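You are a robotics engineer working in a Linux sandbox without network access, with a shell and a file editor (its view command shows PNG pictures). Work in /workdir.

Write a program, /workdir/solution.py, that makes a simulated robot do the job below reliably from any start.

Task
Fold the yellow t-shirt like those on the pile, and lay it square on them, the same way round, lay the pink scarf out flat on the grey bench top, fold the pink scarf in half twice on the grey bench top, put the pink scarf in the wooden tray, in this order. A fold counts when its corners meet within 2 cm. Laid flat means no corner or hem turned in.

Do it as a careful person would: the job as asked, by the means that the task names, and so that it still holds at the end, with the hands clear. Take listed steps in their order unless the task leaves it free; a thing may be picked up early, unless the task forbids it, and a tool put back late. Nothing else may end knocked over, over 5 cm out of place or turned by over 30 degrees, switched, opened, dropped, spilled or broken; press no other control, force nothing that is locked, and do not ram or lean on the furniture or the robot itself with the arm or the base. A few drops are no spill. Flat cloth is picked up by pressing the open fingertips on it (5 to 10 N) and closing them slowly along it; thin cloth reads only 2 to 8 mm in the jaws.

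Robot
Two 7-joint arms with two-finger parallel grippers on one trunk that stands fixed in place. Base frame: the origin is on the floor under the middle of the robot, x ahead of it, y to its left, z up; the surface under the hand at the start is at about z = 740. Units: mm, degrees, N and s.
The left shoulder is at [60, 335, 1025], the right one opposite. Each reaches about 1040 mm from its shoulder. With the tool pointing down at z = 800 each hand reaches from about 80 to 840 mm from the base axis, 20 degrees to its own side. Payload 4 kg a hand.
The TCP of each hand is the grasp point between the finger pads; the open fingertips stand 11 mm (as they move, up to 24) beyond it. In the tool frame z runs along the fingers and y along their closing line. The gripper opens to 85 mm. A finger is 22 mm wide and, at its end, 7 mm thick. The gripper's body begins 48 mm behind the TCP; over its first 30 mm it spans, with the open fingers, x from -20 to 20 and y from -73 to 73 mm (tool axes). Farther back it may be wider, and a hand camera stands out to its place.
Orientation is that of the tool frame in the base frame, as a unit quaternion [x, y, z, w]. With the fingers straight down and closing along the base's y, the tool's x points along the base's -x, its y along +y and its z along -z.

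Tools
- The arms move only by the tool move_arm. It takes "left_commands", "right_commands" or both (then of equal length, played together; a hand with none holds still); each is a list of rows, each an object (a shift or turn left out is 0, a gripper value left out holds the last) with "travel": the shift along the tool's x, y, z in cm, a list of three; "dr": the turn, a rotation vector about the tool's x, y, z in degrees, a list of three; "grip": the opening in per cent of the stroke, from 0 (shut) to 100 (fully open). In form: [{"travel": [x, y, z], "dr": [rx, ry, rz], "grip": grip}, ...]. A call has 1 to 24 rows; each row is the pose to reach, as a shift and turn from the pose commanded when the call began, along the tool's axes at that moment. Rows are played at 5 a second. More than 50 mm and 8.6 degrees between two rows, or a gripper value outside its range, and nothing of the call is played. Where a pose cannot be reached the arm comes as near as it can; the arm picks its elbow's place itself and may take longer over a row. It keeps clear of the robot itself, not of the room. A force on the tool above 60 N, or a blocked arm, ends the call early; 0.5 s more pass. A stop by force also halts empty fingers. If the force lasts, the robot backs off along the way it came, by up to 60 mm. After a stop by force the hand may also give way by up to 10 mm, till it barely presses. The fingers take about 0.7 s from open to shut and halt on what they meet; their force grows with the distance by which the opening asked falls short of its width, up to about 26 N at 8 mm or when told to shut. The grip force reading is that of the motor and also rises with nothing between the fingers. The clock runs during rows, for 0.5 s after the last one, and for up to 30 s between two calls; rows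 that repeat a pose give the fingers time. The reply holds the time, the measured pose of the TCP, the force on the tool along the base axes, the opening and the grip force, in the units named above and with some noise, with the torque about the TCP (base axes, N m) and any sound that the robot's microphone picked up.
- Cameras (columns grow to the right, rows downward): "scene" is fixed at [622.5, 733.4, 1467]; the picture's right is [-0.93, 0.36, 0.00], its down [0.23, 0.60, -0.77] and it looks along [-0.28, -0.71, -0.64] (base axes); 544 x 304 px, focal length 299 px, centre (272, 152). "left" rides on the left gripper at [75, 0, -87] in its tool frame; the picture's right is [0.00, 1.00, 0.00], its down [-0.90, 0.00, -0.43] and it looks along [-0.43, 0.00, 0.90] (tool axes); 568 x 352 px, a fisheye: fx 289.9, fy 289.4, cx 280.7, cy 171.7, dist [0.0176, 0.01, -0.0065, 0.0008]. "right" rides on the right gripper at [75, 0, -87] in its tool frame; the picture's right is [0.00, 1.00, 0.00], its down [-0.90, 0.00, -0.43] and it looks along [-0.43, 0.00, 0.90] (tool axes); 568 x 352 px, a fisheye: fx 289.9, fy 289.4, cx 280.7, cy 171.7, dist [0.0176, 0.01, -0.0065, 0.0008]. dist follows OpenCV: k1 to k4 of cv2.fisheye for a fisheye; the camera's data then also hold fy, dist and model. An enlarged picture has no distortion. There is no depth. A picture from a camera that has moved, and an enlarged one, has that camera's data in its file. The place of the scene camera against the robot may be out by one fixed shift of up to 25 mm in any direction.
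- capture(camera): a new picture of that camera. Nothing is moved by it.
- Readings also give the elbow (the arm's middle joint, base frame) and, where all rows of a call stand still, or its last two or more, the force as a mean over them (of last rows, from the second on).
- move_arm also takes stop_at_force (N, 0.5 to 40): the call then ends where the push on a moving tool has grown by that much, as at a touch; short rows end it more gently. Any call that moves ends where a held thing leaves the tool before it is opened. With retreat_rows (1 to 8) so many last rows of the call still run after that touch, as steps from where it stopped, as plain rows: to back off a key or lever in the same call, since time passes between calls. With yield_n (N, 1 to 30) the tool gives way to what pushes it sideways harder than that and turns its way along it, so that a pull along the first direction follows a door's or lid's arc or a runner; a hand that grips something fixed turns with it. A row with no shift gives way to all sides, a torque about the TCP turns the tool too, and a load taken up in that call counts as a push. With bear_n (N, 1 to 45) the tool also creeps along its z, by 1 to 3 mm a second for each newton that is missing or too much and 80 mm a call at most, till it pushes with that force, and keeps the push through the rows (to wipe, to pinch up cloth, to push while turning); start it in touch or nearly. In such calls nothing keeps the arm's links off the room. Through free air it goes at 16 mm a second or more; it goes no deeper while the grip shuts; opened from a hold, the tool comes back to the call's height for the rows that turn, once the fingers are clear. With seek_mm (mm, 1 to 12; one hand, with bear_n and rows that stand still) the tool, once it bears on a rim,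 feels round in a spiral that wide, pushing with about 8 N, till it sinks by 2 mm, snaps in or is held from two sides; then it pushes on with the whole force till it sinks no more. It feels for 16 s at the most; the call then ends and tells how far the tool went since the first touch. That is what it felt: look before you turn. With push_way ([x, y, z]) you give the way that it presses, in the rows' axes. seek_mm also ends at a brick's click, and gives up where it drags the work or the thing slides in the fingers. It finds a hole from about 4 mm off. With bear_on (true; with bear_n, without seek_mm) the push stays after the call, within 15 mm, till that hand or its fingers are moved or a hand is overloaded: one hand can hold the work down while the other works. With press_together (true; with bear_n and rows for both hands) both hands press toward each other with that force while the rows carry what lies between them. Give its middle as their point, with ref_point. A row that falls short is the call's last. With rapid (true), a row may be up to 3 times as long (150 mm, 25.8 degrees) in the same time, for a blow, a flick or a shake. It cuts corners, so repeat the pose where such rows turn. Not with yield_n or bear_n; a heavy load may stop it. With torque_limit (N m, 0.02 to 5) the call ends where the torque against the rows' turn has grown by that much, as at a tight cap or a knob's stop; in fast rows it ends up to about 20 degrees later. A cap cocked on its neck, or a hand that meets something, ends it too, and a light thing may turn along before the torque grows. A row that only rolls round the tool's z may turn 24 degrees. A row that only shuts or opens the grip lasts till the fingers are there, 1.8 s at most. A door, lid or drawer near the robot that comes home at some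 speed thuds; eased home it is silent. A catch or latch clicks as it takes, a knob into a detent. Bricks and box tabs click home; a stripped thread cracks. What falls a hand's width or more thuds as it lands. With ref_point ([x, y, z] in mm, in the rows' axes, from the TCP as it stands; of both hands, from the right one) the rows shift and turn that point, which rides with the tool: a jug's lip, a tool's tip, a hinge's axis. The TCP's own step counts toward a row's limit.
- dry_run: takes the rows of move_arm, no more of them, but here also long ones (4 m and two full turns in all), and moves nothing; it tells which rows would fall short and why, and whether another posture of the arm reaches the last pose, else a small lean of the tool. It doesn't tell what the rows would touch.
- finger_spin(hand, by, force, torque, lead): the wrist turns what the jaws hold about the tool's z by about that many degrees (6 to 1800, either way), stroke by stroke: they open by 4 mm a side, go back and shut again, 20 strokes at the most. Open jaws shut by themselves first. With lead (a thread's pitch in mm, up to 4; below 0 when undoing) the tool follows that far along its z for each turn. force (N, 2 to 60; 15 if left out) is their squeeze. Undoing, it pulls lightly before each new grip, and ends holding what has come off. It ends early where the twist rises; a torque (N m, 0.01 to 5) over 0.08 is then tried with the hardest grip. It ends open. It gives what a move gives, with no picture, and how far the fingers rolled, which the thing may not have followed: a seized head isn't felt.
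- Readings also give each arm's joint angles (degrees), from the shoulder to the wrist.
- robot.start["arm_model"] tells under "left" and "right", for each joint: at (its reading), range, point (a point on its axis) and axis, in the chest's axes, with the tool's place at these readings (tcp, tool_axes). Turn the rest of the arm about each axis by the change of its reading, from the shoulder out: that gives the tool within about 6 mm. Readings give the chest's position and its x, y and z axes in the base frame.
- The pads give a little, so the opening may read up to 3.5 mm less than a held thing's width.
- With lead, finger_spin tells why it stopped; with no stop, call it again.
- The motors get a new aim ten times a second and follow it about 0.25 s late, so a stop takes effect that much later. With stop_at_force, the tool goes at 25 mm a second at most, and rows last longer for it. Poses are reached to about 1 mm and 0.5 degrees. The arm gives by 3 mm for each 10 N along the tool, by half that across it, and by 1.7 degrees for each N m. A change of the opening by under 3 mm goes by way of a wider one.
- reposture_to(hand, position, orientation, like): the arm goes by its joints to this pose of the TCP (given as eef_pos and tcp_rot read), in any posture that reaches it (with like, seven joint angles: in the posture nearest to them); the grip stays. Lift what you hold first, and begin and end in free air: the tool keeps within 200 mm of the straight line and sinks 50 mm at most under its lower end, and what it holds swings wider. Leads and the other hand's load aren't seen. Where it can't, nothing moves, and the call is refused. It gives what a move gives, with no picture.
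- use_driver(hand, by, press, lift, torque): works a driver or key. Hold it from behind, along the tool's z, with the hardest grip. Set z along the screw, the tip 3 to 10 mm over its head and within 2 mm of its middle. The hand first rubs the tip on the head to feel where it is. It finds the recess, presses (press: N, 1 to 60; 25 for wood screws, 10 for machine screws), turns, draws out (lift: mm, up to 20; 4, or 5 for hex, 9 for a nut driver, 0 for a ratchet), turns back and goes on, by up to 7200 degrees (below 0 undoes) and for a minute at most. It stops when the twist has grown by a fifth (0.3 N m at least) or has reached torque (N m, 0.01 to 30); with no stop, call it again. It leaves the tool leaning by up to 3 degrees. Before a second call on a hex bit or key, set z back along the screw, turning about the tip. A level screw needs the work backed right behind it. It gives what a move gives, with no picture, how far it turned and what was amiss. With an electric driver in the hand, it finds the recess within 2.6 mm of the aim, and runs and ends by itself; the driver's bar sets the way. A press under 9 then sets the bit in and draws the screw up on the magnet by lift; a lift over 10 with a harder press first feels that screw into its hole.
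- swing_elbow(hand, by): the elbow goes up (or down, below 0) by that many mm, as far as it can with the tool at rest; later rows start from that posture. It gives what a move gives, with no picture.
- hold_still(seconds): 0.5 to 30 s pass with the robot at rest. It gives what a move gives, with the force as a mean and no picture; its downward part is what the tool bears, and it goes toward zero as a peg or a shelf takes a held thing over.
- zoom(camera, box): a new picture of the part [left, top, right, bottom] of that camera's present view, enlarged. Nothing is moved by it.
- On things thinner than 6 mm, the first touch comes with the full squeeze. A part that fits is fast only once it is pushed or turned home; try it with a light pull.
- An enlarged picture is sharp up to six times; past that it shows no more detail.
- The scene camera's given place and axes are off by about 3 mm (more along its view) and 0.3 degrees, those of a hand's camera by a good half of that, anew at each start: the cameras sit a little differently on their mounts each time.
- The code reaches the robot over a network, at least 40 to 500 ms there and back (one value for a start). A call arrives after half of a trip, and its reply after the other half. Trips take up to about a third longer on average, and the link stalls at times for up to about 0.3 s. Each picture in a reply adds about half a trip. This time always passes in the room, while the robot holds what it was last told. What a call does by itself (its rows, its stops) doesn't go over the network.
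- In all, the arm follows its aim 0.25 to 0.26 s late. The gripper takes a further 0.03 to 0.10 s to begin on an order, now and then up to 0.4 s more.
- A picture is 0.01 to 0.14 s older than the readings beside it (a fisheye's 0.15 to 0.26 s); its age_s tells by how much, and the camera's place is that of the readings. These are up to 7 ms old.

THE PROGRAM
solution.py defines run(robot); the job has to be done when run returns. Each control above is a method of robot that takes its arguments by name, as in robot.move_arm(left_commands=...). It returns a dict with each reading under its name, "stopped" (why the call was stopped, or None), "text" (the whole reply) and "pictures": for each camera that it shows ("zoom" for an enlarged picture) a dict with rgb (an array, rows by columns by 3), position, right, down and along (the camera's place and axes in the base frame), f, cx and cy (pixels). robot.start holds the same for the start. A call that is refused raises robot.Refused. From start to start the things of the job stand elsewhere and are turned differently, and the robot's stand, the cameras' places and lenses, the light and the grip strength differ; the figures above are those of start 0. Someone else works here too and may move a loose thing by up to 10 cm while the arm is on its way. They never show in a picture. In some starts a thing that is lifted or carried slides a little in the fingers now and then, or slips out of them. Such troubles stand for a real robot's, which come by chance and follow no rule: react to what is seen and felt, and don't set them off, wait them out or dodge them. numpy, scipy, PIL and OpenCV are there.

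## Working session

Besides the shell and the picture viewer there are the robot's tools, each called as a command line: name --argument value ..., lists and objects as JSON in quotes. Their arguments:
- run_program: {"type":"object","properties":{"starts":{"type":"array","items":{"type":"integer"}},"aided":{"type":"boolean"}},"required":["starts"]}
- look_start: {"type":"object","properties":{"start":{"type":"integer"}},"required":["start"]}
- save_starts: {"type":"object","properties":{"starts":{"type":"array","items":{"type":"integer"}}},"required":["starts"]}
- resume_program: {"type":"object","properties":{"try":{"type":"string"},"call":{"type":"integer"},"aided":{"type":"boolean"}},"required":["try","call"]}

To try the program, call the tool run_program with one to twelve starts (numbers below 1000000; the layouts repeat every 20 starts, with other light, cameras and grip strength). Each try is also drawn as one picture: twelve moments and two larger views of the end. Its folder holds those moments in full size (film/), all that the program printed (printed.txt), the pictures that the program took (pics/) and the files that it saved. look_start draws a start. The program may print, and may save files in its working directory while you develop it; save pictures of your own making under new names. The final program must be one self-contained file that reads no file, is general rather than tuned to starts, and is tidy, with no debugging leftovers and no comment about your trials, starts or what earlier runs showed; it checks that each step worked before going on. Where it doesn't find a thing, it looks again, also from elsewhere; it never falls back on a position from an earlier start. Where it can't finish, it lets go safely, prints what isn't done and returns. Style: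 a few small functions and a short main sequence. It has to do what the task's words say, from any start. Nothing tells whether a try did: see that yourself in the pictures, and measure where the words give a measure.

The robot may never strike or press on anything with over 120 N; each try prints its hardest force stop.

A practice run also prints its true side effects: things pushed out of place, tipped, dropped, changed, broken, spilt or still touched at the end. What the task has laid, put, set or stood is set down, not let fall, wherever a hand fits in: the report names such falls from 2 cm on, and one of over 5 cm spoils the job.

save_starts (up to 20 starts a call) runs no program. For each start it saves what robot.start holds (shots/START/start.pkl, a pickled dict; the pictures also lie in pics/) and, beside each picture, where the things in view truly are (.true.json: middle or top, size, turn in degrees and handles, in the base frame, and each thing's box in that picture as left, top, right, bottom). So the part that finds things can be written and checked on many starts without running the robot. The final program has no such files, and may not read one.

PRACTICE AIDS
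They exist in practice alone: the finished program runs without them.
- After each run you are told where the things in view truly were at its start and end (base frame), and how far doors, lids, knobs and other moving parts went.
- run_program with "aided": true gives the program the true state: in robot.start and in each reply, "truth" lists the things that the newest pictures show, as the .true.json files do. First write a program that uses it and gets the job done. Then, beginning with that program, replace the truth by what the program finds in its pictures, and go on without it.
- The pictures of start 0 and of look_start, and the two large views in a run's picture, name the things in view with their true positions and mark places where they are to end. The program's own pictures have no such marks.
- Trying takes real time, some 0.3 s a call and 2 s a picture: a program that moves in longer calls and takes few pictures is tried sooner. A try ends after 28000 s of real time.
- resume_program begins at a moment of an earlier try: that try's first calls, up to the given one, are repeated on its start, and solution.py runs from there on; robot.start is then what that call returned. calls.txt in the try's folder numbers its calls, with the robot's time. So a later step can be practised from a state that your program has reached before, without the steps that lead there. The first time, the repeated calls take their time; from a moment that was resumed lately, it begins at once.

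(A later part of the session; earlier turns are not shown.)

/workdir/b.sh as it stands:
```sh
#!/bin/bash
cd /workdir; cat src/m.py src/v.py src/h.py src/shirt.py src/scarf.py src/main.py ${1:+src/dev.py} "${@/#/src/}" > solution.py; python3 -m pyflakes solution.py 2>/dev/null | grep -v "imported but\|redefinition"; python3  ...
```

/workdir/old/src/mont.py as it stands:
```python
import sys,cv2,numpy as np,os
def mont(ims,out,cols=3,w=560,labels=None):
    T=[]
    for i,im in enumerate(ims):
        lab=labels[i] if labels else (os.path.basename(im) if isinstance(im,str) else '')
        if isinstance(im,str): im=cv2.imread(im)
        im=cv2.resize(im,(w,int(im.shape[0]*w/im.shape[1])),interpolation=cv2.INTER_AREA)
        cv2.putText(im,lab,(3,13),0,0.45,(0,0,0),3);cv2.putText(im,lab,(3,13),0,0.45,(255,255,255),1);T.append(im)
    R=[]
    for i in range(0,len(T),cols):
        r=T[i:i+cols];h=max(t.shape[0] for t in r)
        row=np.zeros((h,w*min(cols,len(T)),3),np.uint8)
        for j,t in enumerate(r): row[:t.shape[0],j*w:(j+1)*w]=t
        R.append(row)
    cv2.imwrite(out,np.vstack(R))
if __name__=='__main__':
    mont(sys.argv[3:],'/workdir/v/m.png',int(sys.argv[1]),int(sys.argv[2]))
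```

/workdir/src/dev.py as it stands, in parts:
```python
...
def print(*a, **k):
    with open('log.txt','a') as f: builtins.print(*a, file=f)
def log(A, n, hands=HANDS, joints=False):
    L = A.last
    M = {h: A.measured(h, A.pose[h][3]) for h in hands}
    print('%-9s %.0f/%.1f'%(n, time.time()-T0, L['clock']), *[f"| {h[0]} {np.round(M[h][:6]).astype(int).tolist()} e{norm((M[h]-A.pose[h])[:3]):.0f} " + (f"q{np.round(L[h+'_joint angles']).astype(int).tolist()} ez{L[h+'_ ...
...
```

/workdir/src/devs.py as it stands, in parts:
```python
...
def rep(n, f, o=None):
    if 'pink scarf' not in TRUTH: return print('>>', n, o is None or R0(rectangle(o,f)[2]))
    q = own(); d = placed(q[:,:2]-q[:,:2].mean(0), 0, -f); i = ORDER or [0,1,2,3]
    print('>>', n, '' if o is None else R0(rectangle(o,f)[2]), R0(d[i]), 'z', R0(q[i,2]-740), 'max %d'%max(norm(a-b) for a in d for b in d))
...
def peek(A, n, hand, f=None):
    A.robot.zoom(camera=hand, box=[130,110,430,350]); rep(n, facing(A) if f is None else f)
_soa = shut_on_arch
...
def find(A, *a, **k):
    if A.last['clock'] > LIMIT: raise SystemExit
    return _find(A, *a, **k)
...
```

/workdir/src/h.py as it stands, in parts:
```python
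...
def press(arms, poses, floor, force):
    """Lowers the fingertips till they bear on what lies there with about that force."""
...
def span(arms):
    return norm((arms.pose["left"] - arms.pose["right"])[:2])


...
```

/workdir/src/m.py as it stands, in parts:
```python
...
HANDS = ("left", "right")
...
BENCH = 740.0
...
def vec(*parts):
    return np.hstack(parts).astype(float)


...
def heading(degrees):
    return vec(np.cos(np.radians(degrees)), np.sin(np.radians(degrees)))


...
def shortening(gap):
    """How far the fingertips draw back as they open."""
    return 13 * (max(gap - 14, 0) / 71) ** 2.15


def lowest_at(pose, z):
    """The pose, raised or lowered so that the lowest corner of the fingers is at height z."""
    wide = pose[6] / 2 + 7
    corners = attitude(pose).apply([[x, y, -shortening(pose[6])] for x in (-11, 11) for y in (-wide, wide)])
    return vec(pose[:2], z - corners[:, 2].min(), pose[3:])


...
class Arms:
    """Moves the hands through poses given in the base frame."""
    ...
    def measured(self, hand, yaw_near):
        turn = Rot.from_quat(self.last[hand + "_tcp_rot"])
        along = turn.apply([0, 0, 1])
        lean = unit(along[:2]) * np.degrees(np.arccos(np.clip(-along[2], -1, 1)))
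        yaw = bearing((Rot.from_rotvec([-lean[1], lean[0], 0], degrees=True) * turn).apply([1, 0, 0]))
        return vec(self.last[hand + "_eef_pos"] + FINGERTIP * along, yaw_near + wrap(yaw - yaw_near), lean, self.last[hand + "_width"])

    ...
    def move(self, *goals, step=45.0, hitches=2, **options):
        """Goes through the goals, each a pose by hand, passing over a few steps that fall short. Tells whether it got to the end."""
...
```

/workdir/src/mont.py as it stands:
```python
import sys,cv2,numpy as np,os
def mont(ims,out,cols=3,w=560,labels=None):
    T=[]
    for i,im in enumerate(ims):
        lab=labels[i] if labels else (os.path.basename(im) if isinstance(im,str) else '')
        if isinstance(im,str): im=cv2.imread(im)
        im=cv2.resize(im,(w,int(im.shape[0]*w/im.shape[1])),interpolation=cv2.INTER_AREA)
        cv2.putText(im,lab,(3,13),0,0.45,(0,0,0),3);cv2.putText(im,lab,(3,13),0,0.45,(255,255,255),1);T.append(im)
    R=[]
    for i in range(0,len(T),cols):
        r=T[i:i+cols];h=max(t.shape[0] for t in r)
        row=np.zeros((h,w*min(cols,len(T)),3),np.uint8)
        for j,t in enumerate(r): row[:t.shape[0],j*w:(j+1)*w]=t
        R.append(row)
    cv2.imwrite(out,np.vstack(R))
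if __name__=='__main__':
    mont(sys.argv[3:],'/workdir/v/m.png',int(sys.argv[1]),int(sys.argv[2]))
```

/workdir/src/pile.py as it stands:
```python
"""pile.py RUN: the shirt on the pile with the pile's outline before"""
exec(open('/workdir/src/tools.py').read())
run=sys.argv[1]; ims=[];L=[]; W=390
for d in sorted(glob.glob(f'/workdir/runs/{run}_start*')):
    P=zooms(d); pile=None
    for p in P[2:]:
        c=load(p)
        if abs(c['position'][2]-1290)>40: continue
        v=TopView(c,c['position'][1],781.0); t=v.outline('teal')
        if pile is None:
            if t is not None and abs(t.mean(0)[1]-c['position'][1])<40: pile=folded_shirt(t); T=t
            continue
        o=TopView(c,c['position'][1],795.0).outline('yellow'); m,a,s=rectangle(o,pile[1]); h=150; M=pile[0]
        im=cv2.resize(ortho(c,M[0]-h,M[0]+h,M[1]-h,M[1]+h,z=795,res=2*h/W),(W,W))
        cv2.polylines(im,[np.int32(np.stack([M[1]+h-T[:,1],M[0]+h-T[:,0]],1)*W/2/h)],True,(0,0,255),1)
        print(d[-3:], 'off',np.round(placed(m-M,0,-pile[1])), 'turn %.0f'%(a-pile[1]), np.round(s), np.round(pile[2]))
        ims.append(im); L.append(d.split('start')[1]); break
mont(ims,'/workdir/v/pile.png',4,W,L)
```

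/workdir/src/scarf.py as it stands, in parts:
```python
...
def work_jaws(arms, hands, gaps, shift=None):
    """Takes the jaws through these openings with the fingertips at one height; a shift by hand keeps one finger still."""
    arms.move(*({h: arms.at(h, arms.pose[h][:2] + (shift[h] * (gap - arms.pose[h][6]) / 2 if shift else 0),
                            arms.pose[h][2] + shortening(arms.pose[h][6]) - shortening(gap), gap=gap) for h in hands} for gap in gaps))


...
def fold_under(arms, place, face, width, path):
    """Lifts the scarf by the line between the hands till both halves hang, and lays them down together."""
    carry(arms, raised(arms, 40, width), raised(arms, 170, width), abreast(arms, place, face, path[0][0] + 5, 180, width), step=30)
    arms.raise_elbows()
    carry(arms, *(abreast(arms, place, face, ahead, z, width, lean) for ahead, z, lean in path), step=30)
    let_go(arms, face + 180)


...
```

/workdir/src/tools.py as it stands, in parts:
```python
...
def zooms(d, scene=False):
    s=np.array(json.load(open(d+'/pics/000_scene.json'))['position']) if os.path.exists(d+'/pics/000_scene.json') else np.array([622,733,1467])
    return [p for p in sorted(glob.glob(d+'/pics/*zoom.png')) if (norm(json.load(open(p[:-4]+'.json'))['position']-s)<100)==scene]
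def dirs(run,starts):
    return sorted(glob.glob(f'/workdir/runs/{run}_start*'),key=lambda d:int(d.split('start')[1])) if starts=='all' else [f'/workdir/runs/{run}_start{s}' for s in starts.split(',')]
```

View /workdir/v/pile.png

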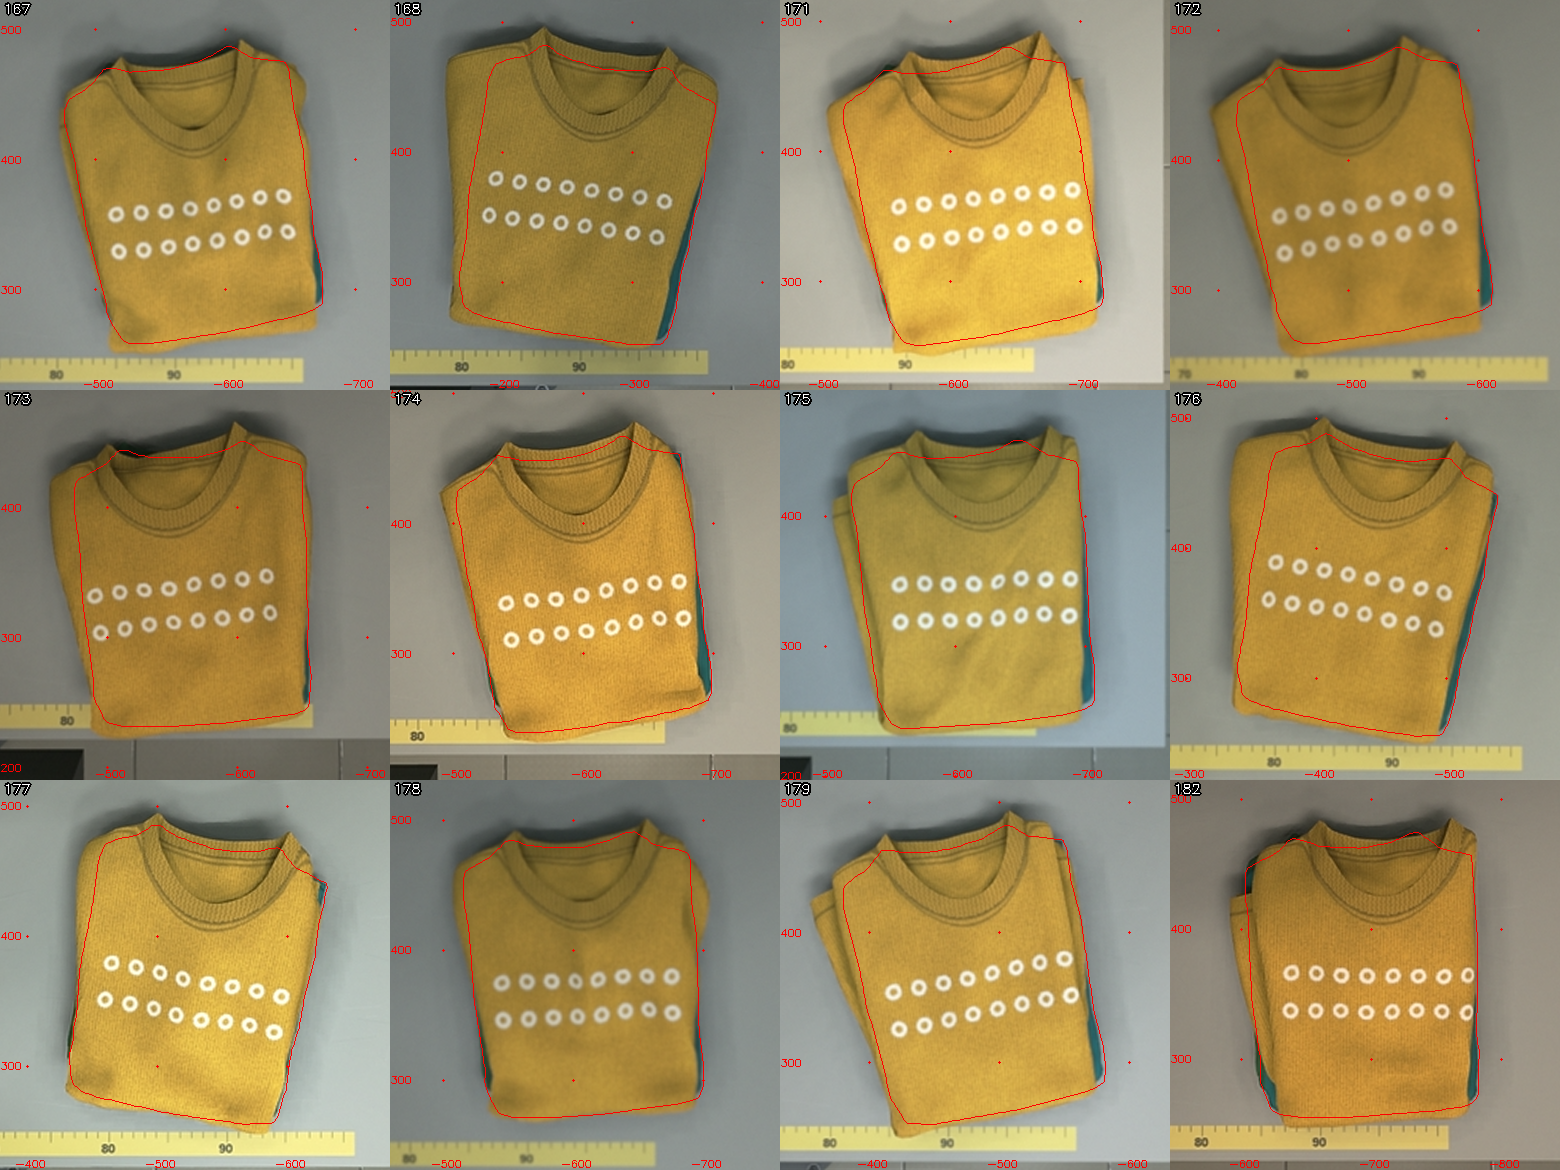

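View /workdir/v/m.png

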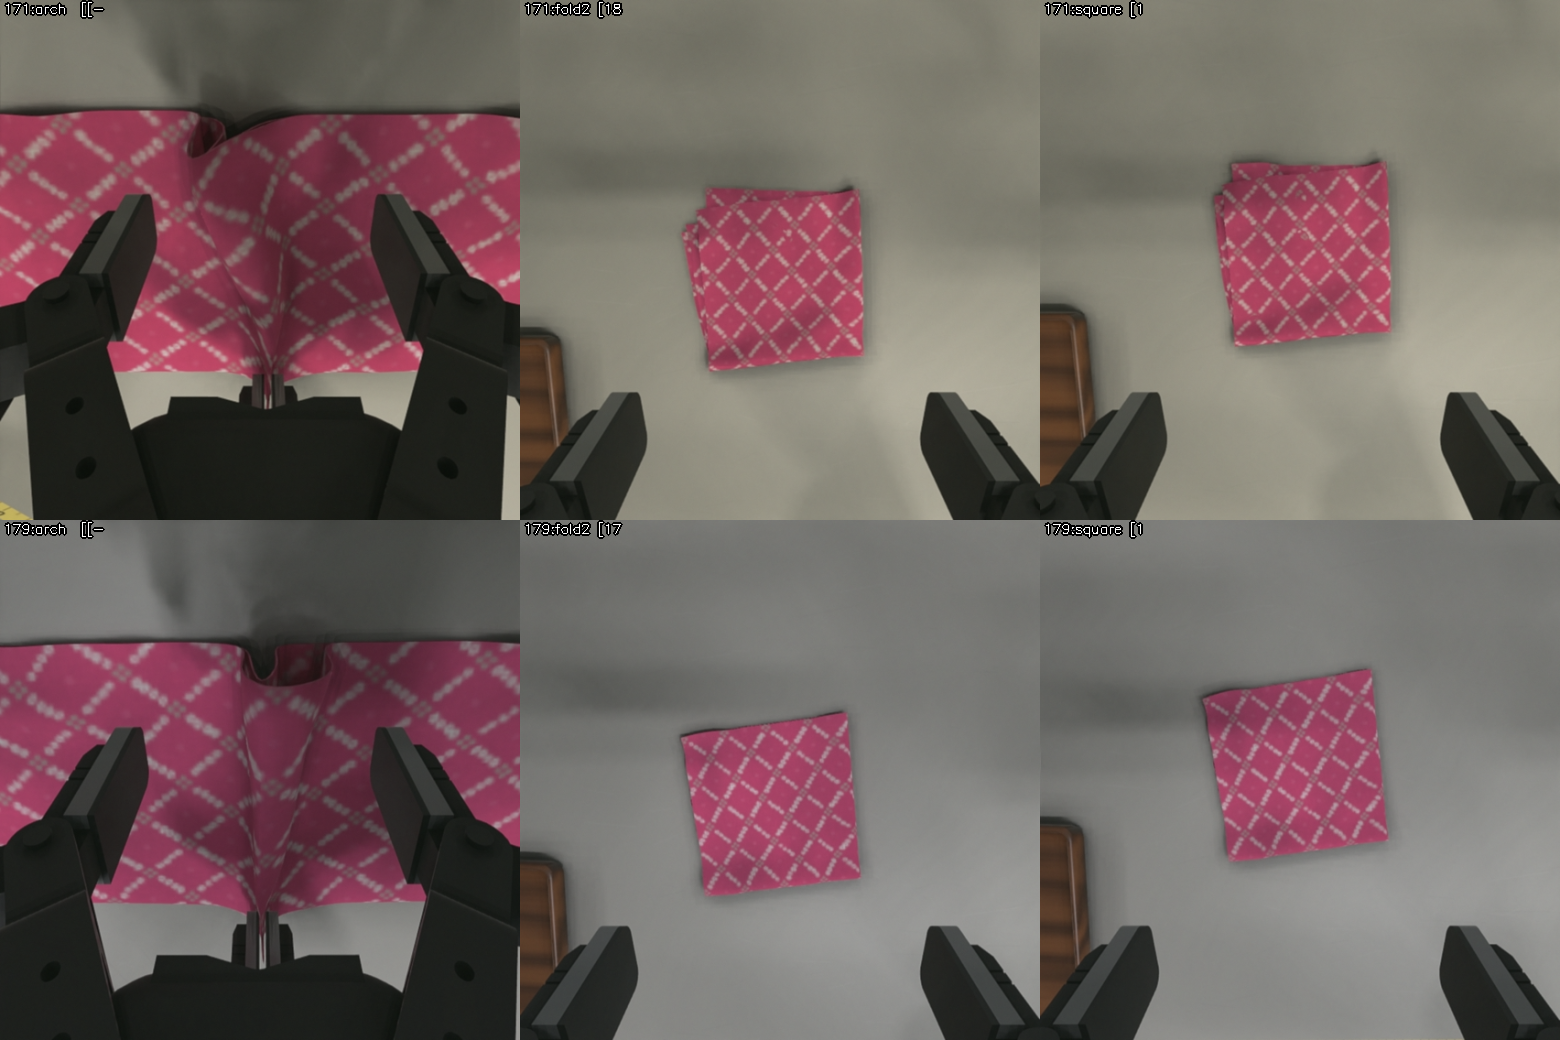

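```bash
cd /workdir && cat > src/arch.py <<'E'
exec(open('/workdir/src/tools.py').read())
ims=[];L=[]
for run in sys.argv[1:]:
  for d in dirs(run,'all'):
    P=zooms(d); n=-1; im=None
    for line in open(d+'/log.txt'):
        if line.startswith('   pic') and 'scene' not in line: n+=1
        if line.startswith('>> arch'):
            im=cv2.imread(P[n]); h,w=im.shape[:2]; im=im[int(.12*h):int(.48*h),int(.25*w):int(.75*w)]
        if line.startswith('>> fold2') and im is not None:
            ims.append(im); L.append(d.split('start')[1]+':'+line.split()[-1]); print(L[-1], line.split()[3], end='; '); im=None
mont(ims,'/workdir/v/m.png',6,260,L)
E
python3 src/arch.py 035 041 042
```

```text
132:14 [[-10,1],[0,-3],[4,1],[4,1]]; 133:14 [[-10,2],[0,0],[4,-2],[4,-1]]; 134:26 [[-16,8],[2,-4],[8,-2],[7,-2]]; 135:18 [[-12,2],[1,-3],[4,-1],[6,1]]; 136:18 [[-12,0],[0,0],[6,-2],[5,2]]; 137:18 [[-10,5],[2,0],[6,-5],[2,-1]]; 138:14 [[-8,3],[1,0],[3,2],[3,-6]]; 139:19 [[-12,3],[4,1],[6,-1],[1,-3]]; 141:15 [[-7,0],[8,0],[2,2],[-2,-2]]; 143:22 [[-12,5],[10,-3],[8,-3],[-6,1]]; 164:13 [[-8,2],[2,0],[2,2],[4,-4]]; 144:16 [[-12,0],[4,-2],[3,3],[4,-2]]; 145:9 [[-6,2],[1,-4],[2,2],[3,0]]; 146:14 [[-10,2],[2,-2],[4,0],[4,-1]]; 147:66 [[-24,9],[-10,10],[34,-24],[-1,4]]; 148:14 [[-9,0],[0,2],[5,0],[5,-2]]; 149:14 [[-10,2],[2,-2],[4,0],[4,-1]]; 150:16 [[-11,2],[3,0],[4,-2],[5,0]]; 151:15 [[-11,2],[2,0],[4,0],[4,0]]; 152:12 [[-8,0],[4,-4],[3,4],[2,0]]; 153:14 [[-10,2],[2,-1],[4,1],[4,-2]]; 155:17 [[-12,2],[2,0],[4,-1],[6,-1]]; 162:12 [[-7,2],[2,-4],[0,0],[5,2]]; 167:16 [[-11,2],[2,-2],[5,0],[4,0]]; 168:14 [[-9,-1],[1,4],[5,0],[2,-2]]; 171:51 [[-18,12],[-10,6],[26,-14],[4,-4]]; 172:19 [[-13,2],[1,-1],[5,-1],[6,-1]]; 173:14 [[-10,2],[2,-1],[2,2],[4,-2]]; 174:16 [[-10,4],[-3,-1],[6,-1],[6,-1]]; 175:13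 [[-9,1],[4,-2],[4,-1],[2,2]]; 176:14 [[-10,0],[1,-3],[4,0],[4,2]]; 177:17 [[-10,4],[1,-2],[4,2],[6,-2]]; 178:17 [[-12,1],[3,-2],[5,0],[5,1]]; 179:76 [[-39,-40],[14,15],[13,9],[12,16]]; 182:15 [[-11,3],[4,-1],[4,1],[3,-4]]; 
```

View /workdir/v/m.png

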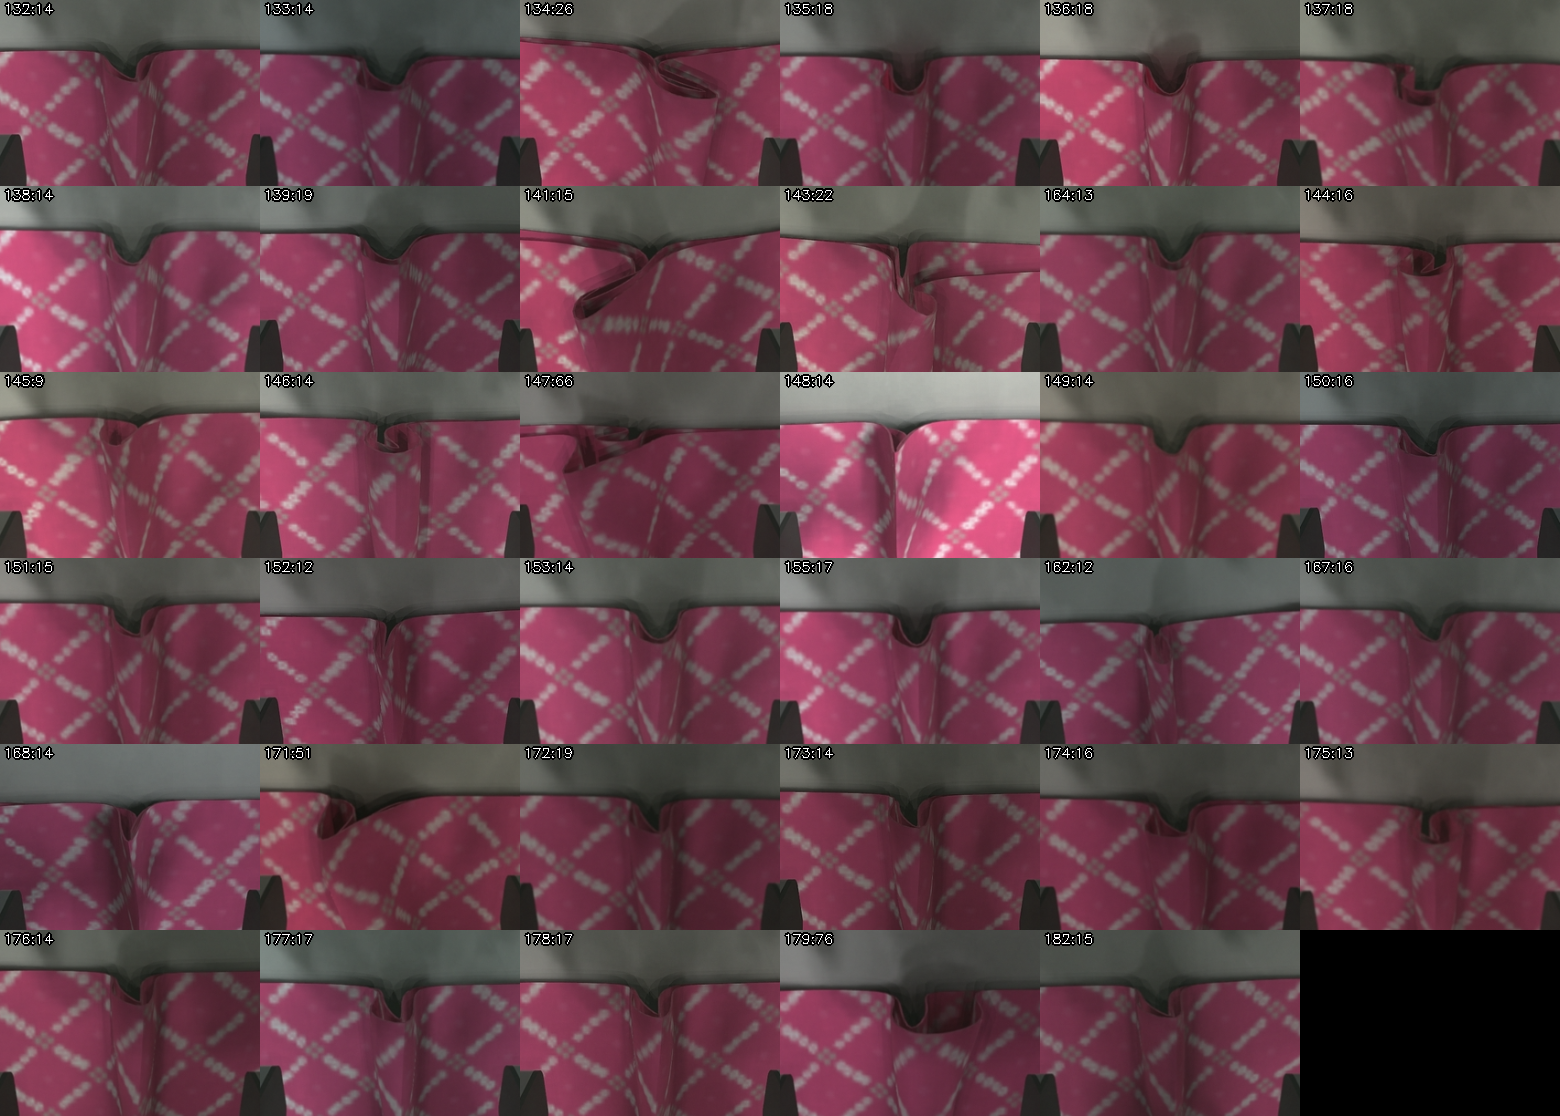

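```bash
cd /workdir
tail -n 26 runs/041_start147/calls.txt | cut -c1-150; cat src/e27.py; ls src
```

```text
34 79.0 s move_arm
35 81.3 s move_arm
36 83.8 s move_arm
37 83.9 s zoom
38 88.6 s move_arm
39 89.9 s swing_elbow
40 91.5 s swing_elbow
41 93.2 s move_arm
42 95.6 s move_arm
43 97.6 s move_arm
44 100.6 s move_arm
45 100.7 s zoom
46 103.8 s move_arm
47 107.8 s move_arm
48 111.4 s move_arm
49 113.2 s move_arm
50 117.0 s move_arm
51 117.1 s zoom
52 118.5 s move_arm
53 121.7 s move_arm
54 123.2 s move_arm
55 132.3 s move_arm
56 134.2 s move_arm
57 134.3 s zoom
58 136.1 s move_arm
59 140.0 s move_arm
TOPS = (2, 3)
PEEK = True
def _run(robot):
    A = Arms(robot); o = find(A, 'pink', (552,-160), 400)[0]
    q = own(); m, a, _ = rectangle(o, -32); d = placed(q[:,:2]-m,0,-a)[:,0]
    near, far = np.flatnonzero(d<0), np.flatnonzero(d>0)
    ORDER[:] = [*sorted(near, key=lambda i:i not in TOPS), *sorted(far, key=lambda i:i in TOPS)]; rep('half', a, o)
    o = fold_again(A, vec(575,-120), 1, o)
    if MORE:
        o = square_corners(A, 1, o); scarf_to_tray(A, 1, o.mean(0), vec(363,240))
MORE = False
arch.py
base.py
cam.py
close.py
dev.py
devs.py
e1.py
e10.py
e11.py
e12.py
e13.py
e14.py
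e15.py
e16.py
e17.py
e18.py
e19.py
e2.py
e20.py
e21.py
e22.py
e23.py
e24.py
e25.py
e26.py
e27.py
e28.py
e29.py
e3.py
e30.py
e31.py
e32.py
e4.py
e5.py
e6.py
e7.py
e8.py
e9.py
ed.py
fake.py
h.py
kin.py
lib.py
m.py
main.py
mont.py
peek.py
pics.py
pile.py
raw.py
scarf.py
shirt.py
sides.py
stack.py
stage.py
tools.py
tr.py
v.py
view.py
w2.py
w3.py
w4.py
```

```bash
cd /workdir && cat > src/res.py <<'E'
def nextvar(V):
    i = int(open('/workdir/cnt').read())
    return V[(int(os.path.basename(os.getcwd())[:3])-i) % len(V)]
def resumed(robot, yaws, shut_hands=()):
    A = Arms.__new__(Arms); A.robot, A.last = robot, dict(robot.start)
    A.pose = {h: A.measured(h, y) for h, y in zip(HANDS, yaws)}
    for h in shut_hands: A.pose[h][6] = 0
    return A
LONG = ((190, 160, 0), (110, 122, 6), (-30, 105, 15), (-72, 48, 30), (-97, 12, 30))
E
cat > src/e33.py <<'E'
VARIANT = nextvar([0,1,2])
PEEK = True
def _run(robot):
    A = resumed(robot, (59,-121), ['right']); h='left'; p = A.pose[h].copy(); p[4:6]=0
    at = lambda z, g: {h: vec(p[:2], BENCH+z-shortening(g), p[3:6], g)}
    peek(A,'arch',h)
    if VARIANT == 0: _soa(A, h, vec(p[:6],70))
    if VARIANT == 1:
        A.move(at(50,85), at(10,85), *(at(8,g) for g in (70,55,40,25,14,14,14)), step=15); peek(A,'mid',h)
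        A.move(at(8,36), at(8,36), at(4,36), at(4,36), at(4,0), step=15)
    if VARIANT == 2:
        press(A, {h: vec(p[:6],70)}, BENCH, 5); work_jaws(A,[h],[60,50,40,30,20,20]); peek(A,'mid',h)
        A.move(at(5,20), at(5,0))
    log(A,'work_jaws_shut'); peek(A,'shut',h)
    fold_under(A, vec(575,-120), 0, span(A)-2, LONG)
    rep('fold2', 0, find(A,'pink',vec(575,-120),300,hand='left')[0])
E
echo 43 > cnt; ./b.sh devs.py res.py e33.py
```

```text
(no output)
```

resume_program --try "041_start147" --call 44 --aided true

```text
start 147: the program ran to its end; ended at 117 s after 10 calls; force stops 0; side effects: none; picture: runs/043_start147/film.png
truly, at the start (base frame, mm): yellow t-shirt middle [622.0, -576.0, 774.0], its own corners (two of the hem, then the upper outer ends) [[559.0, -574.0, 742.0], [615.0, -574.0, 741.0], [656.0, -672.0, 741.0], [568.0, -494.0, 741.0]], the middle of its top edge [706.0, -592.0, 745.0], 20% lying open; pink scarf middle [643.0, 284.0, 757.0], its own corners [[676.0, 250.0, 741.0], [706.0, 364.0, 741.0], [545.0, 371.0, 741.0], [535.0, 169.0, 741.0]], 37% lying open; grey bench top top [598.0, -160.0, 740.0], turned 90.0 degrees; wooden tray top [363.0, 240.0, 746.0], turned -90.0 degrees; wooden tray middle [363.0, 240.0, 754.0], turned -90.0 degrees; folded teal t-shirt middle [374.0, -578.0, 771.0], turned -79.0 degrees; folded green t-shirt middle [385.0, -566.0, 750.0], turned -82.0 degrees
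truly, at the end (base frame, mm): yellow t-shirt middle [622.0, -576.0, 774.0], its own corners (two of the hem, then the upper outer ends) [[559.0, -574.0, 742.0], [615.0, -574.0, 741.0], [656.0, -672.0, 741.0], [568.0, -494.0, 741.0]], the middle of its top edge [706.0, -592.0, 745.0], 20% lying open; pink scarf middle [538.0, -109.0, 743.0], its own corners [[634.0, -37.0, 741.0], [605.0, -19.0, 742.0], [588.0, -20.0, 741.0], [594.0, -15.0, 741.0]], 28% lying open; grey bench top top [598.0, -160.0, 740.0], turned 90.0 degrees; wooden tray top [363.0, 240.0, 746.0], turned -90.0 degrees; folded teal t-shirt middle [374.0, -578.0, 771.0], turned -79.0 degrees; folded green t-shirt middle [385.0, -566.0, 750.0], turned -82.0 degrees
```

resume_program --try "041_start147" --call 44 --aided true

```text
start 147: the program ran to its end; ended at 121 s after 12 calls; force stops 0; side effects: none; picture: runs/044_start147/film.png
truly, at the start (base frame, mm): yellow t-shirt middle [622.0, -576.0, 774.0], its own corners (two of the hem, then the upper outer ends) [[559.0, -574.0, 742.0], [615.0, -574.0, 741.0], [656.0, -672.0, 741.0], [568.0, -494.0, 741.0]], the middle of its top edge [706.0, -592.0, 745.0], 20% lying open; pink scarf middle [643.0, 284.0, 757.0], its own corners [[676.0, 250.0, 741.0], [706.0, 364.0, 741.0], [545.0, 371.0, 741.0], [535.0, 169.0, 741.0]], 37% lying open; grey bench top top [598.0, -160.0, 740.0], turned 90.0 degrees; wooden tray top [363.0, 240.0, 746.0], turned -90.0 degrees; wooden tray middle [363.0, 240.0, 754.0], turned -90.0 degrees; folded teal t-shirt middle [374.0, -578.0, 771.0], turned -79.0 degrees; folded green t-shirt middle [385.0, -566.0, 750.0], turned -82.0 degrees
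truly, at the end (base frame, mm): yellow t-shirt middle [622.0, -576.0, 774.0], its own corners (two of the hem, then the upper outer ends) [[559.0, -574.0, 742.0], [615.0, -574.0, 741.0], [656.0, -672.0, 741.0], [568.0, -494.0, 741.0]], the middle of its top edge [706.0, -592.0, 745.0], 20% lying open; pink scarf middle [532.0, -107.0, 744.0], its own corners [[619.0, -26.0, 741.0], [608.0, -23.0, 743.0], [567.0, -10.0, 741.0], [593.0, -15.0, 741.0]], 28% lying open; grey bench top top [598.0, -160.0, 740.0], turned 90.0 degrees; wooden tray top [363.0, 240.0, 746.0], turned -90.0 degrees; folded teal t-shirt middle [374.0, -578.0, 771.0], turned -79.0 degrees; folded green t-shirt middle [385.0, -566.0, 750.0], turned -82.0 degrees
```

resume_program --try "041_start147" --call 44 --aided true

```text
start 147: the program ran to its end; ended at 126 s after 13 calls; force stops 0; side effects: none; picture: runs/045_start147/film.png
truly, at the start (base frame, mm): yellow t-shirt middle [622.0, -576.0, 774.0], its own corners (two of the hem, then the upper outer ends) [[559.0, -574.0, 742.0], [615.0, -574.0, 741.0], [656.0, -672.0, 741.0], [568.0, -494.0, 741.0]], the middle of its top edge [706.0, -592.0, 745.0], 20% lying open; pink scarf middle [643.0, 284.0, 757.0], its own corners [[676.0, 250.0, 741.0], [706.0, 364.0, 741.0], [545.0, 371.0, 741.0], [535.0, 169.0, 741.0]], 37% lying open; grey bench top top [598.0, -160.0, 740.0], turned 90.0 degrees; wooden tray top [363.0, 240.0, 746.0], turned -90.0 degrees; wooden tray middle [363.0, 240.0, 754.0], turned -90.0 degrees; folded teal t-shirt middle [374.0, -578.0, 771.0], turned -79.0 degrees; folded green t-shirt middle [385.0, -566.0, 750.0], turned -82.0 degrees
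truly, at the end (base frame, mm): yellow t-shirt middle [622.0, -576.0, 774.0], its own corners (two of the hem, then the upper outer ends) [[559.0, -574.0, 742.0], [615.0, -574.0, 741.0], [656.0, -672.0, 741.0], [568.0, -494.0, 741.0]], the middle of its top edge [706.0, -592.0, 745.0], 20% lying open; pink scarf middle [524.0, -103.0, 745.0], its own corners [[594.0, -10.0, 741.0], [580.0, -8.0, 744.0], [565.0, -6.0, 741.0], [574.0, -8.0, 741.0]], 27% lying open; grey bench top top [598.0, -160.0, 740.0], turned 90.0 degrees; wooden tray top [363.0, 240.0, 746.0], turned -90.0 degrees; folded teal t-shirt middle [374.0, -578.0, 771.0], turned -79.0 degrees; folded green t-shirt middle [385.0, -566.0, 750.0], turned -82.0 degrees
```

```bash
cd /workdir; for r in 043 044 045; do grep -h -v "pic\|truth" runs/${r}_*/log.txt | cut -c1-170; done; python3 src/mont.py 5 312 runs/043_*/pics/*zoom.png runs/043_*/pics/000_left.png runs/044_*/pics/*zoom.png runs/045_*/pics/*zoom.png
```

```text
Wed Dec 23 03:45:51 2026 variant 0
>> arch  [[145,0],[140,4],[-148,-10],[-137,6]] z [1,1,5,9] max 293
work_jaws_shut 247/103.7 | l [552, -98, 750, 59, 0, 0] e2 F[-1, 0, 4] w2.9 el65 q-85 | r [480, -218, 759, -121, 0, 0] e0 F[2, 0, 0] w3.0 el45 q-121
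>> shut  [[134,-3],[126,0],[-132,-3],[-128,6]] z [1,1,5,9] max 265
carry     281/107.9 | l [771, -50, 922, 89, 20, -11] e2 F[-1, -1, -1] w2.9 el40 q-108 | r [772, -189, 917, -91, 8, 1] e4 F[0, 1, 0] w3.0 el14 q-99
>> hung  [[7,-10],[6,2],[-8,0],[-6,8]] z [18,53,56,60] max 22
carry     314/111.8 | l [477, -50, 754, 89, 30, 0] e2 F[1, 0, 3] w2.9 el141 q-122 | r [478, -190, 751, -91, 30, -1] e1 F[0, -1, 0] w2.8 el66 q-114
let_go    320/113.5 | l [449, -52, 832, 89, 30, 0] e1 F[0, 0, -1] w30.1 el158 q-124 | r [450, -188, 831, -91, 30, 0] e3 F[0, 0, 0] w29.8 el73 q-106
>> fold2 [192,176] [[29,-14],[0,4],[-17,3],[-11,8]] z [1,2,1,1] max 49
Wed Dec 23 03:47:31 2026
Wed Dec 23 03:48:13 2026 variant 1
>> arch  [[145,0],[140,4],[-148,-10],[-137,6]] z [1,1,5,9] max 293
>> mid  [[138,-5],[131,-2],[-131,4],[-138,4]] z [1,1,6,9] max 276
work_jaws_shut 52/106.0 | l [551, -97, 744, 59, 0, 0] e2 F[-1, 0, -1] w13.0 el65 q-85 | r [480, -218, 759, -121, 0, 0] e0 F[0, 0, 0] w3.0 el45 q-121
>> shut  [[138,-5],[129,-2],[-129,3],[-138,4]] z [1,1,5,9] max 276
carry     79/110.4 | l [768, -51, 918, 89, 20, -11] e2 F[0, -2, -1] w13.0 el43 q-108 | r [772, -188, 918, -91, 8, 1] e3 F[-1, 1, 1] w3.0 el13 q-99
>> hung  [[-3,-7],[3,-4],[0,6],[-1,6]] z [29,52,66,50] max 13
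carry     105/114.5 | l [476, -50, 754, 89, 30, 0] e3 F[0, -1, 0] w13.0 el146 q-121 | r [477, -191, 752, -91, 30, 0] e1 F[0, 0, 0] w2.4 el66 q-115
let_go    113/116.8 | l [446, -52, 831, 89, 30, 0] e2 F[0, 0, 0] w29.6 el161 q-124 | r [449, -190, 831, -91, 30, 0] e2 F[1, 0, 0] w30.1 el75 q-107
>> fold2 [190,183] [[22,-8],[11,-4],[-30,8],[-4,4]] z [1,3,1,1] max 54
Wed Dec 23 03:49:55 2026
Wed Dec 23 03:50:33 2026 variant 2
>> arch  [[145,0],[140,4],[-148,-10],[-137,6]] z [1,1,5,9] max 293
>> mid  [[120,0],[110,3],[-120,-7],[-109,4]] z [1,1,3,9] max 240
work_jaws_shut 72/112.0 | l [551, -97, 745, 59, 0, 0] e1 F[0, 0, 1] w3.1 el68 q-85 | r [480, -218, 759, -121, 0, 0] e0 F[0, 0, 0] w3.0 el45 q-121
>> shut  [[120,0],[106,3],[-118,-8],[-109,5]] z [1,1,3,9] max 237
carry     96/116.1 | l [767, -51, 919, 89, 19, -11] e3 F[0, -1, 0] w3.1 el43 q-108 | r [771, -187, 918, -91, 8, 1] e3 F[-1, 0, 0] w3.0 el17 q-99
>> hung  [[-4,-4],[21,0],[-16,3],[-2,2]] z [53,78,70,71] max 37
carry     127/120.0 | l [476, -50, 754, 89, 30, 0] e3 F[0, 0, 1] w3.1 el143 q-122 | r [477, -191, 752, -91, 30, 0] e2 F[-1, 0, 0] w2.7 el65 q-116
let_go    136/121.7 | l [446, -52, 832, 89, 30, 0] e2 F[0, 0, 0] w30.6 el159 q-124 | r [447, -189, 831, -91, 30, 0] e1 F[0, 0, -1] w30.2 el73 q-108
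>> fold2 [180,177] [[16,-2],[2,0],[-13,2],[-4,0]] z [1,4,1,1] max 29
Wed Dec 23 03:52:42 2026[ WARN:0@0.042] global loadsave.cpp:275 findDecoder imread_('runs/043_*/pics/000_left.png'): can't open/read file: check file path/integrity
Traceback (most recent call last):
  File "/workdir/src/mont.py", line 17, in <module>
    mont(sys.argv[3:],'/workdir/v/m.png',int(sys.argv[1]),int(sys.argv[2]))
    ~~~~^^^^^^^^^^^^^^^^^^^^^^^^^^^^^^^^^^^^^^^^^^^^^^^^^^^^^^^^^^^^^^^^^^^
  File "/workdir/src/mont.py", line 7, in mont
    im=cv2.resize(im,(w,int(im.shape[0]*w/im.shape[1])),interpolation=cv2.INTER_AREA)
                            ^^^^^^^^
AttributeError: 'NoneType' object has no attribute 'shape'
```

```bash
cd /workdir && python3 src/mont.py 4 390 runs/043_*/pics/*zoom.png $(ls runs/044_*/pics/*zoom.png | tail -n 4) $(ls runs/045_*/pics/*zoom.png | tail -n 4)
```

```text
(no output)
```

View /workdir/v/m.png

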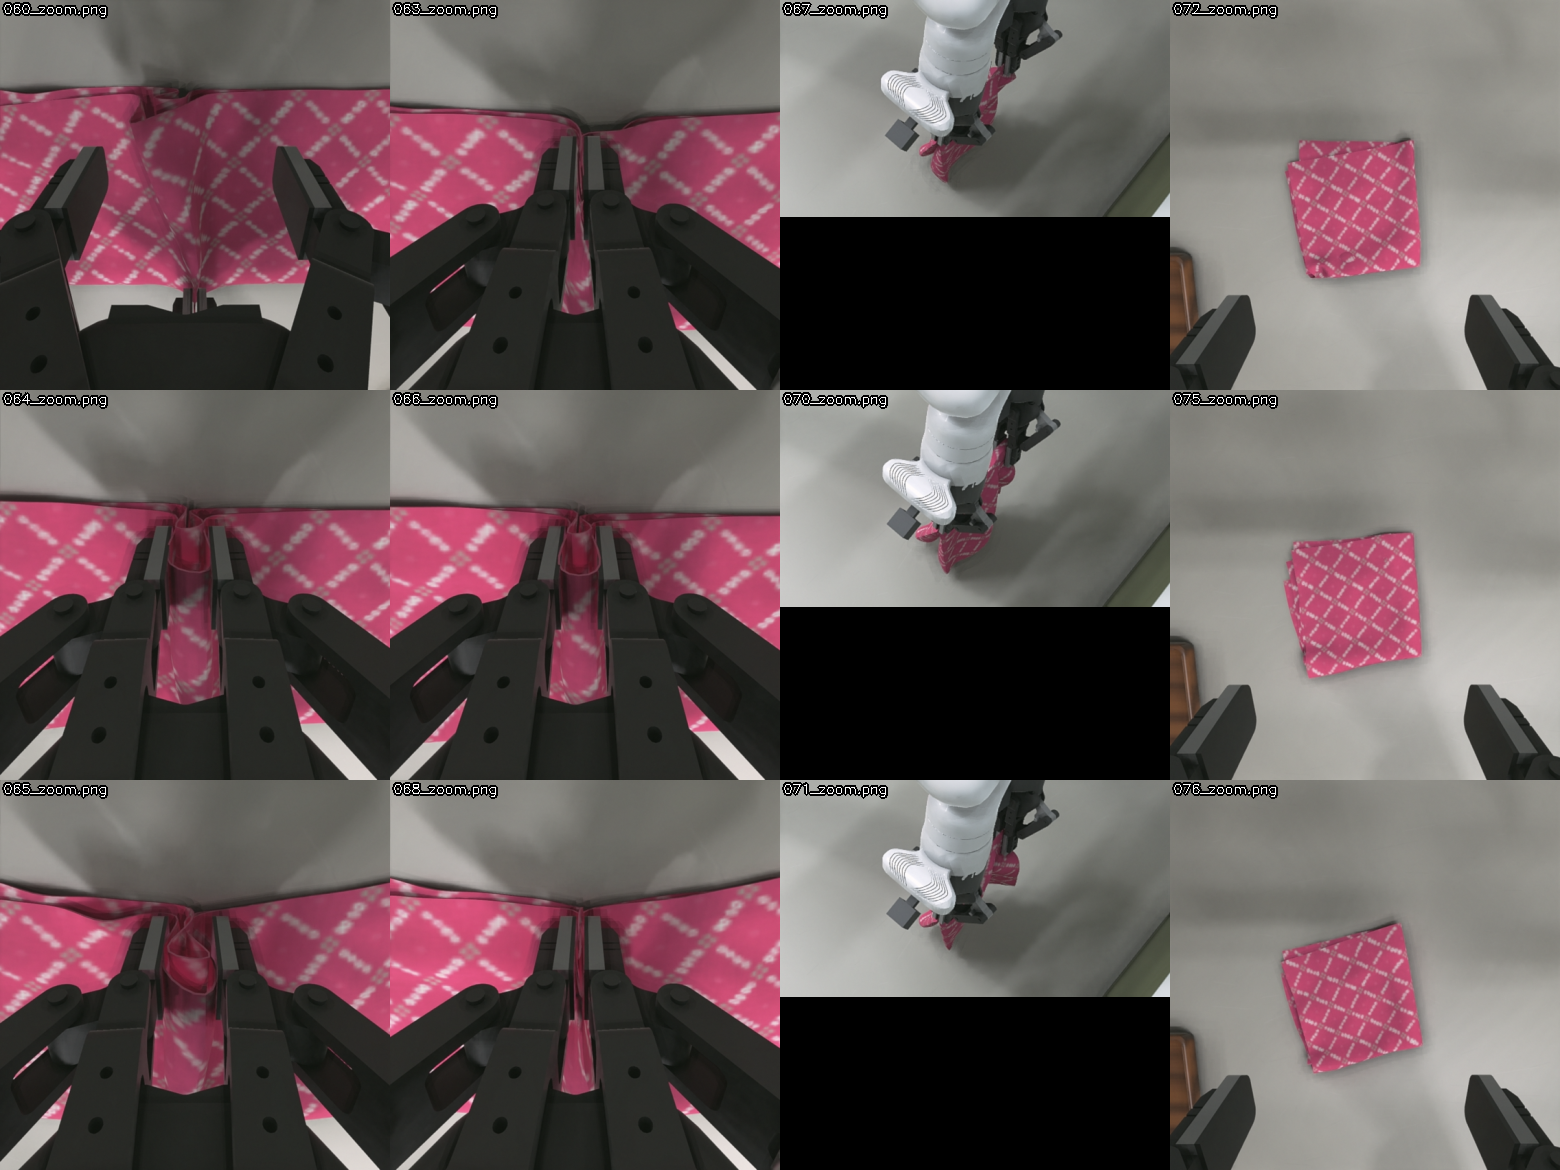

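```bash
cd /workdir
cat > src/e34.py <<'E'
VARIANT = nextvar([(7,30,8),(7,20,8),(5,24,6)])
PEEK = True
def _run(robot):
    A = resumed(robot, (59,-121), ['right']); h='left'; p = A.pose[h].copy(); p[4:6]=0; p[6]=80
    z,g,z2 = VARIANT
    A.move({h: lowest_at(p, BENCH+z)}, step=15)
    work_jaws(A, [h], np.linspace(80,g,5)[1:])
    for shift in (0,5,-5):
        A.move(*({h: vec(p[:2]+shift*heading(p[3]+90), BENCH+z2, p[3:6], gap)} for gap in (g,g,0)))
        log(A,'work_jaws_shut'); peek(A,'shut',h)
        if A.last['left_width']<6.5: break
    fold_under(A, vec(575,-120), 0, span(A)-2, LONG)
    rep('fold2', 0, find(A,'pink',vec(575,-120),300,hand='left')[0])
E
echo 46 > cnt; ./b.sh devs.py res.py e34.py
```

```text
(no output)
```

resume_program --try "041_start147" --call 44 --aided true

```text
start 147: the program ran to its end; ended at 121 s after 13 calls; force stops 0; side effects: none; picture: runs/046_start147/film.png
truly, at the start (base frame, mm): yellow t-shirt middle [622.0, -576.0, 774.0], its own corners (two of the hem, then the upper outer ends) [[559.0, -574.0, 742.0], [615.0, -574.0, 741.0], [656.0, -672.0, 741.0], [568.0, -494.0, 741.0]], the middle of its top edge [706.0, -592.0, 745.0], 20% lying open; pink scarf middle [643.0, 284.0, 757.0], its own corners [[676.0, 250.0, 741.0], [706.0, 364.0, 741.0], [545.0, 371.0, 741.0], [535.0, 169.0, 741.0]], 37% lying open; grey bench top top [598.0, -160.0, 740.0], turned 90.0 degrees; wooden tray top [363.0, 240.0, 746.0], turned -90.0 degrees; wooden tray middle [363.0, 240.0, 754.0], turned -90.0 degrees; folded teal t-shirt middle [374.0, -578.0, 771.0], turned -79.0 degrees; folded green t-shirt middle [385.0, -566.0, 750.0], turned -82.0 degrees
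truly, at the end (base frame, mm): yellow t-shirt middle [622.0, -576.0, 774.0], its own corners (two of the hem, then the upper outer ends) [[559.0, -574.0, 742.0], [615.0, -574.0, 741.0], [656.0, -672.0, 741.0], [568.0, -494.0, 741.0]], the middle of its top edge [706.0, -592.0, 745.0], 20% lying open; pink scarf middle [529.0, -102.0, 744.0], its own corners [[613.0, -18.0, 741.0], [591.0, -15.0, 743.0], [566.0, -6.0, 741.0], [589.0, -8.0, 741.0]], 28% lying open; grey bench top top [598.0, -160.0, 740.0], turned 90.0 degrees; wooden tray top [363.0, 240.0, 746.0], turned -90.0 degrees; folded teal t-shirt middle [374.0, -578.0, 771.0], turned -79.0 degrees; folded green t-shirt middle [385.0, -566.0, 750.0], turned -82.0 degrees
```

resume_program --try "041_start147" --call 44 --aided true

```text
start 147: the program ran to its end; ended at 128 s after 15 calls; force stops 0; side effects: none; picture: runs/047_start147/film.png
truly, at the start (base frame, mm): yellow t-shirt middle [622.0, -576.0, 774.0], its own corners (two of the hem, then the upper outer ends) [[559.0, -574.0, 742.0], [615.0, -574.0, 741.0], [656.0, -672.0, 741.0], [568.0, -494.0, 741.0]], the middle of its top edge [706.0, -592.0, 745.0], 20% lying open; pink scarf middle [643.0, 284.0, 757.0], its own corners [[676.0, 250.0, 741.0], [706.0, 364.0, 741.0], [545.0, 371.0, 741.0], [535.0, 169.0, 741.0]], 37% lying open; grey bench top top [598.0, -160.0, 740.0], turned 90.0 degrees; wooden tray top [363.0, 240.0, 746.0], turned -90.0 degrees; wooden tray middle [363.0, 240.0, 754.0], turned -90.0 degrees; folded teal t-shirt middle [374.0, -578.0, 771.0], turned -79.0 degrees; folded green t-shirt middle [385.0, -566.0, 750.0], turned -82.0 degrees
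truly, at the end (base frame, mm): yellow t-shirt middle [622.0, -576.0, 774.0], its own corners (two of the hem, then the upper outer ends) [[559.0, -574.0, 742.0], [615.0, -574.0, 741.0], [656.0, -672.0, 741.0], [568.0, -494.0, 741.0]], the middle of its top edge [706.0, -592.0, 745.0], 20% lying open; pink scarf middle [550.0, -124.0, 745.0], its own corners [[671.0, -100.0, 741.0], [616.0, -37.0, 741.0], [581.0, -13.0, 741.0], [663.0, -91.0, 741.0]], 31% lying open; grey bench top top [598.0, -160.0, 740.0], turned 90.0 degrees; wooden tray top [363.0, 240.0, 746.0], turned -90.0 degrees; folded teal t-shirt middle [374.0, -578.0, 771.0], turned -79.0 degrees; folded green t-shirt middle [385.0, -566.0, 750.0], turned -82.0 degrees
```

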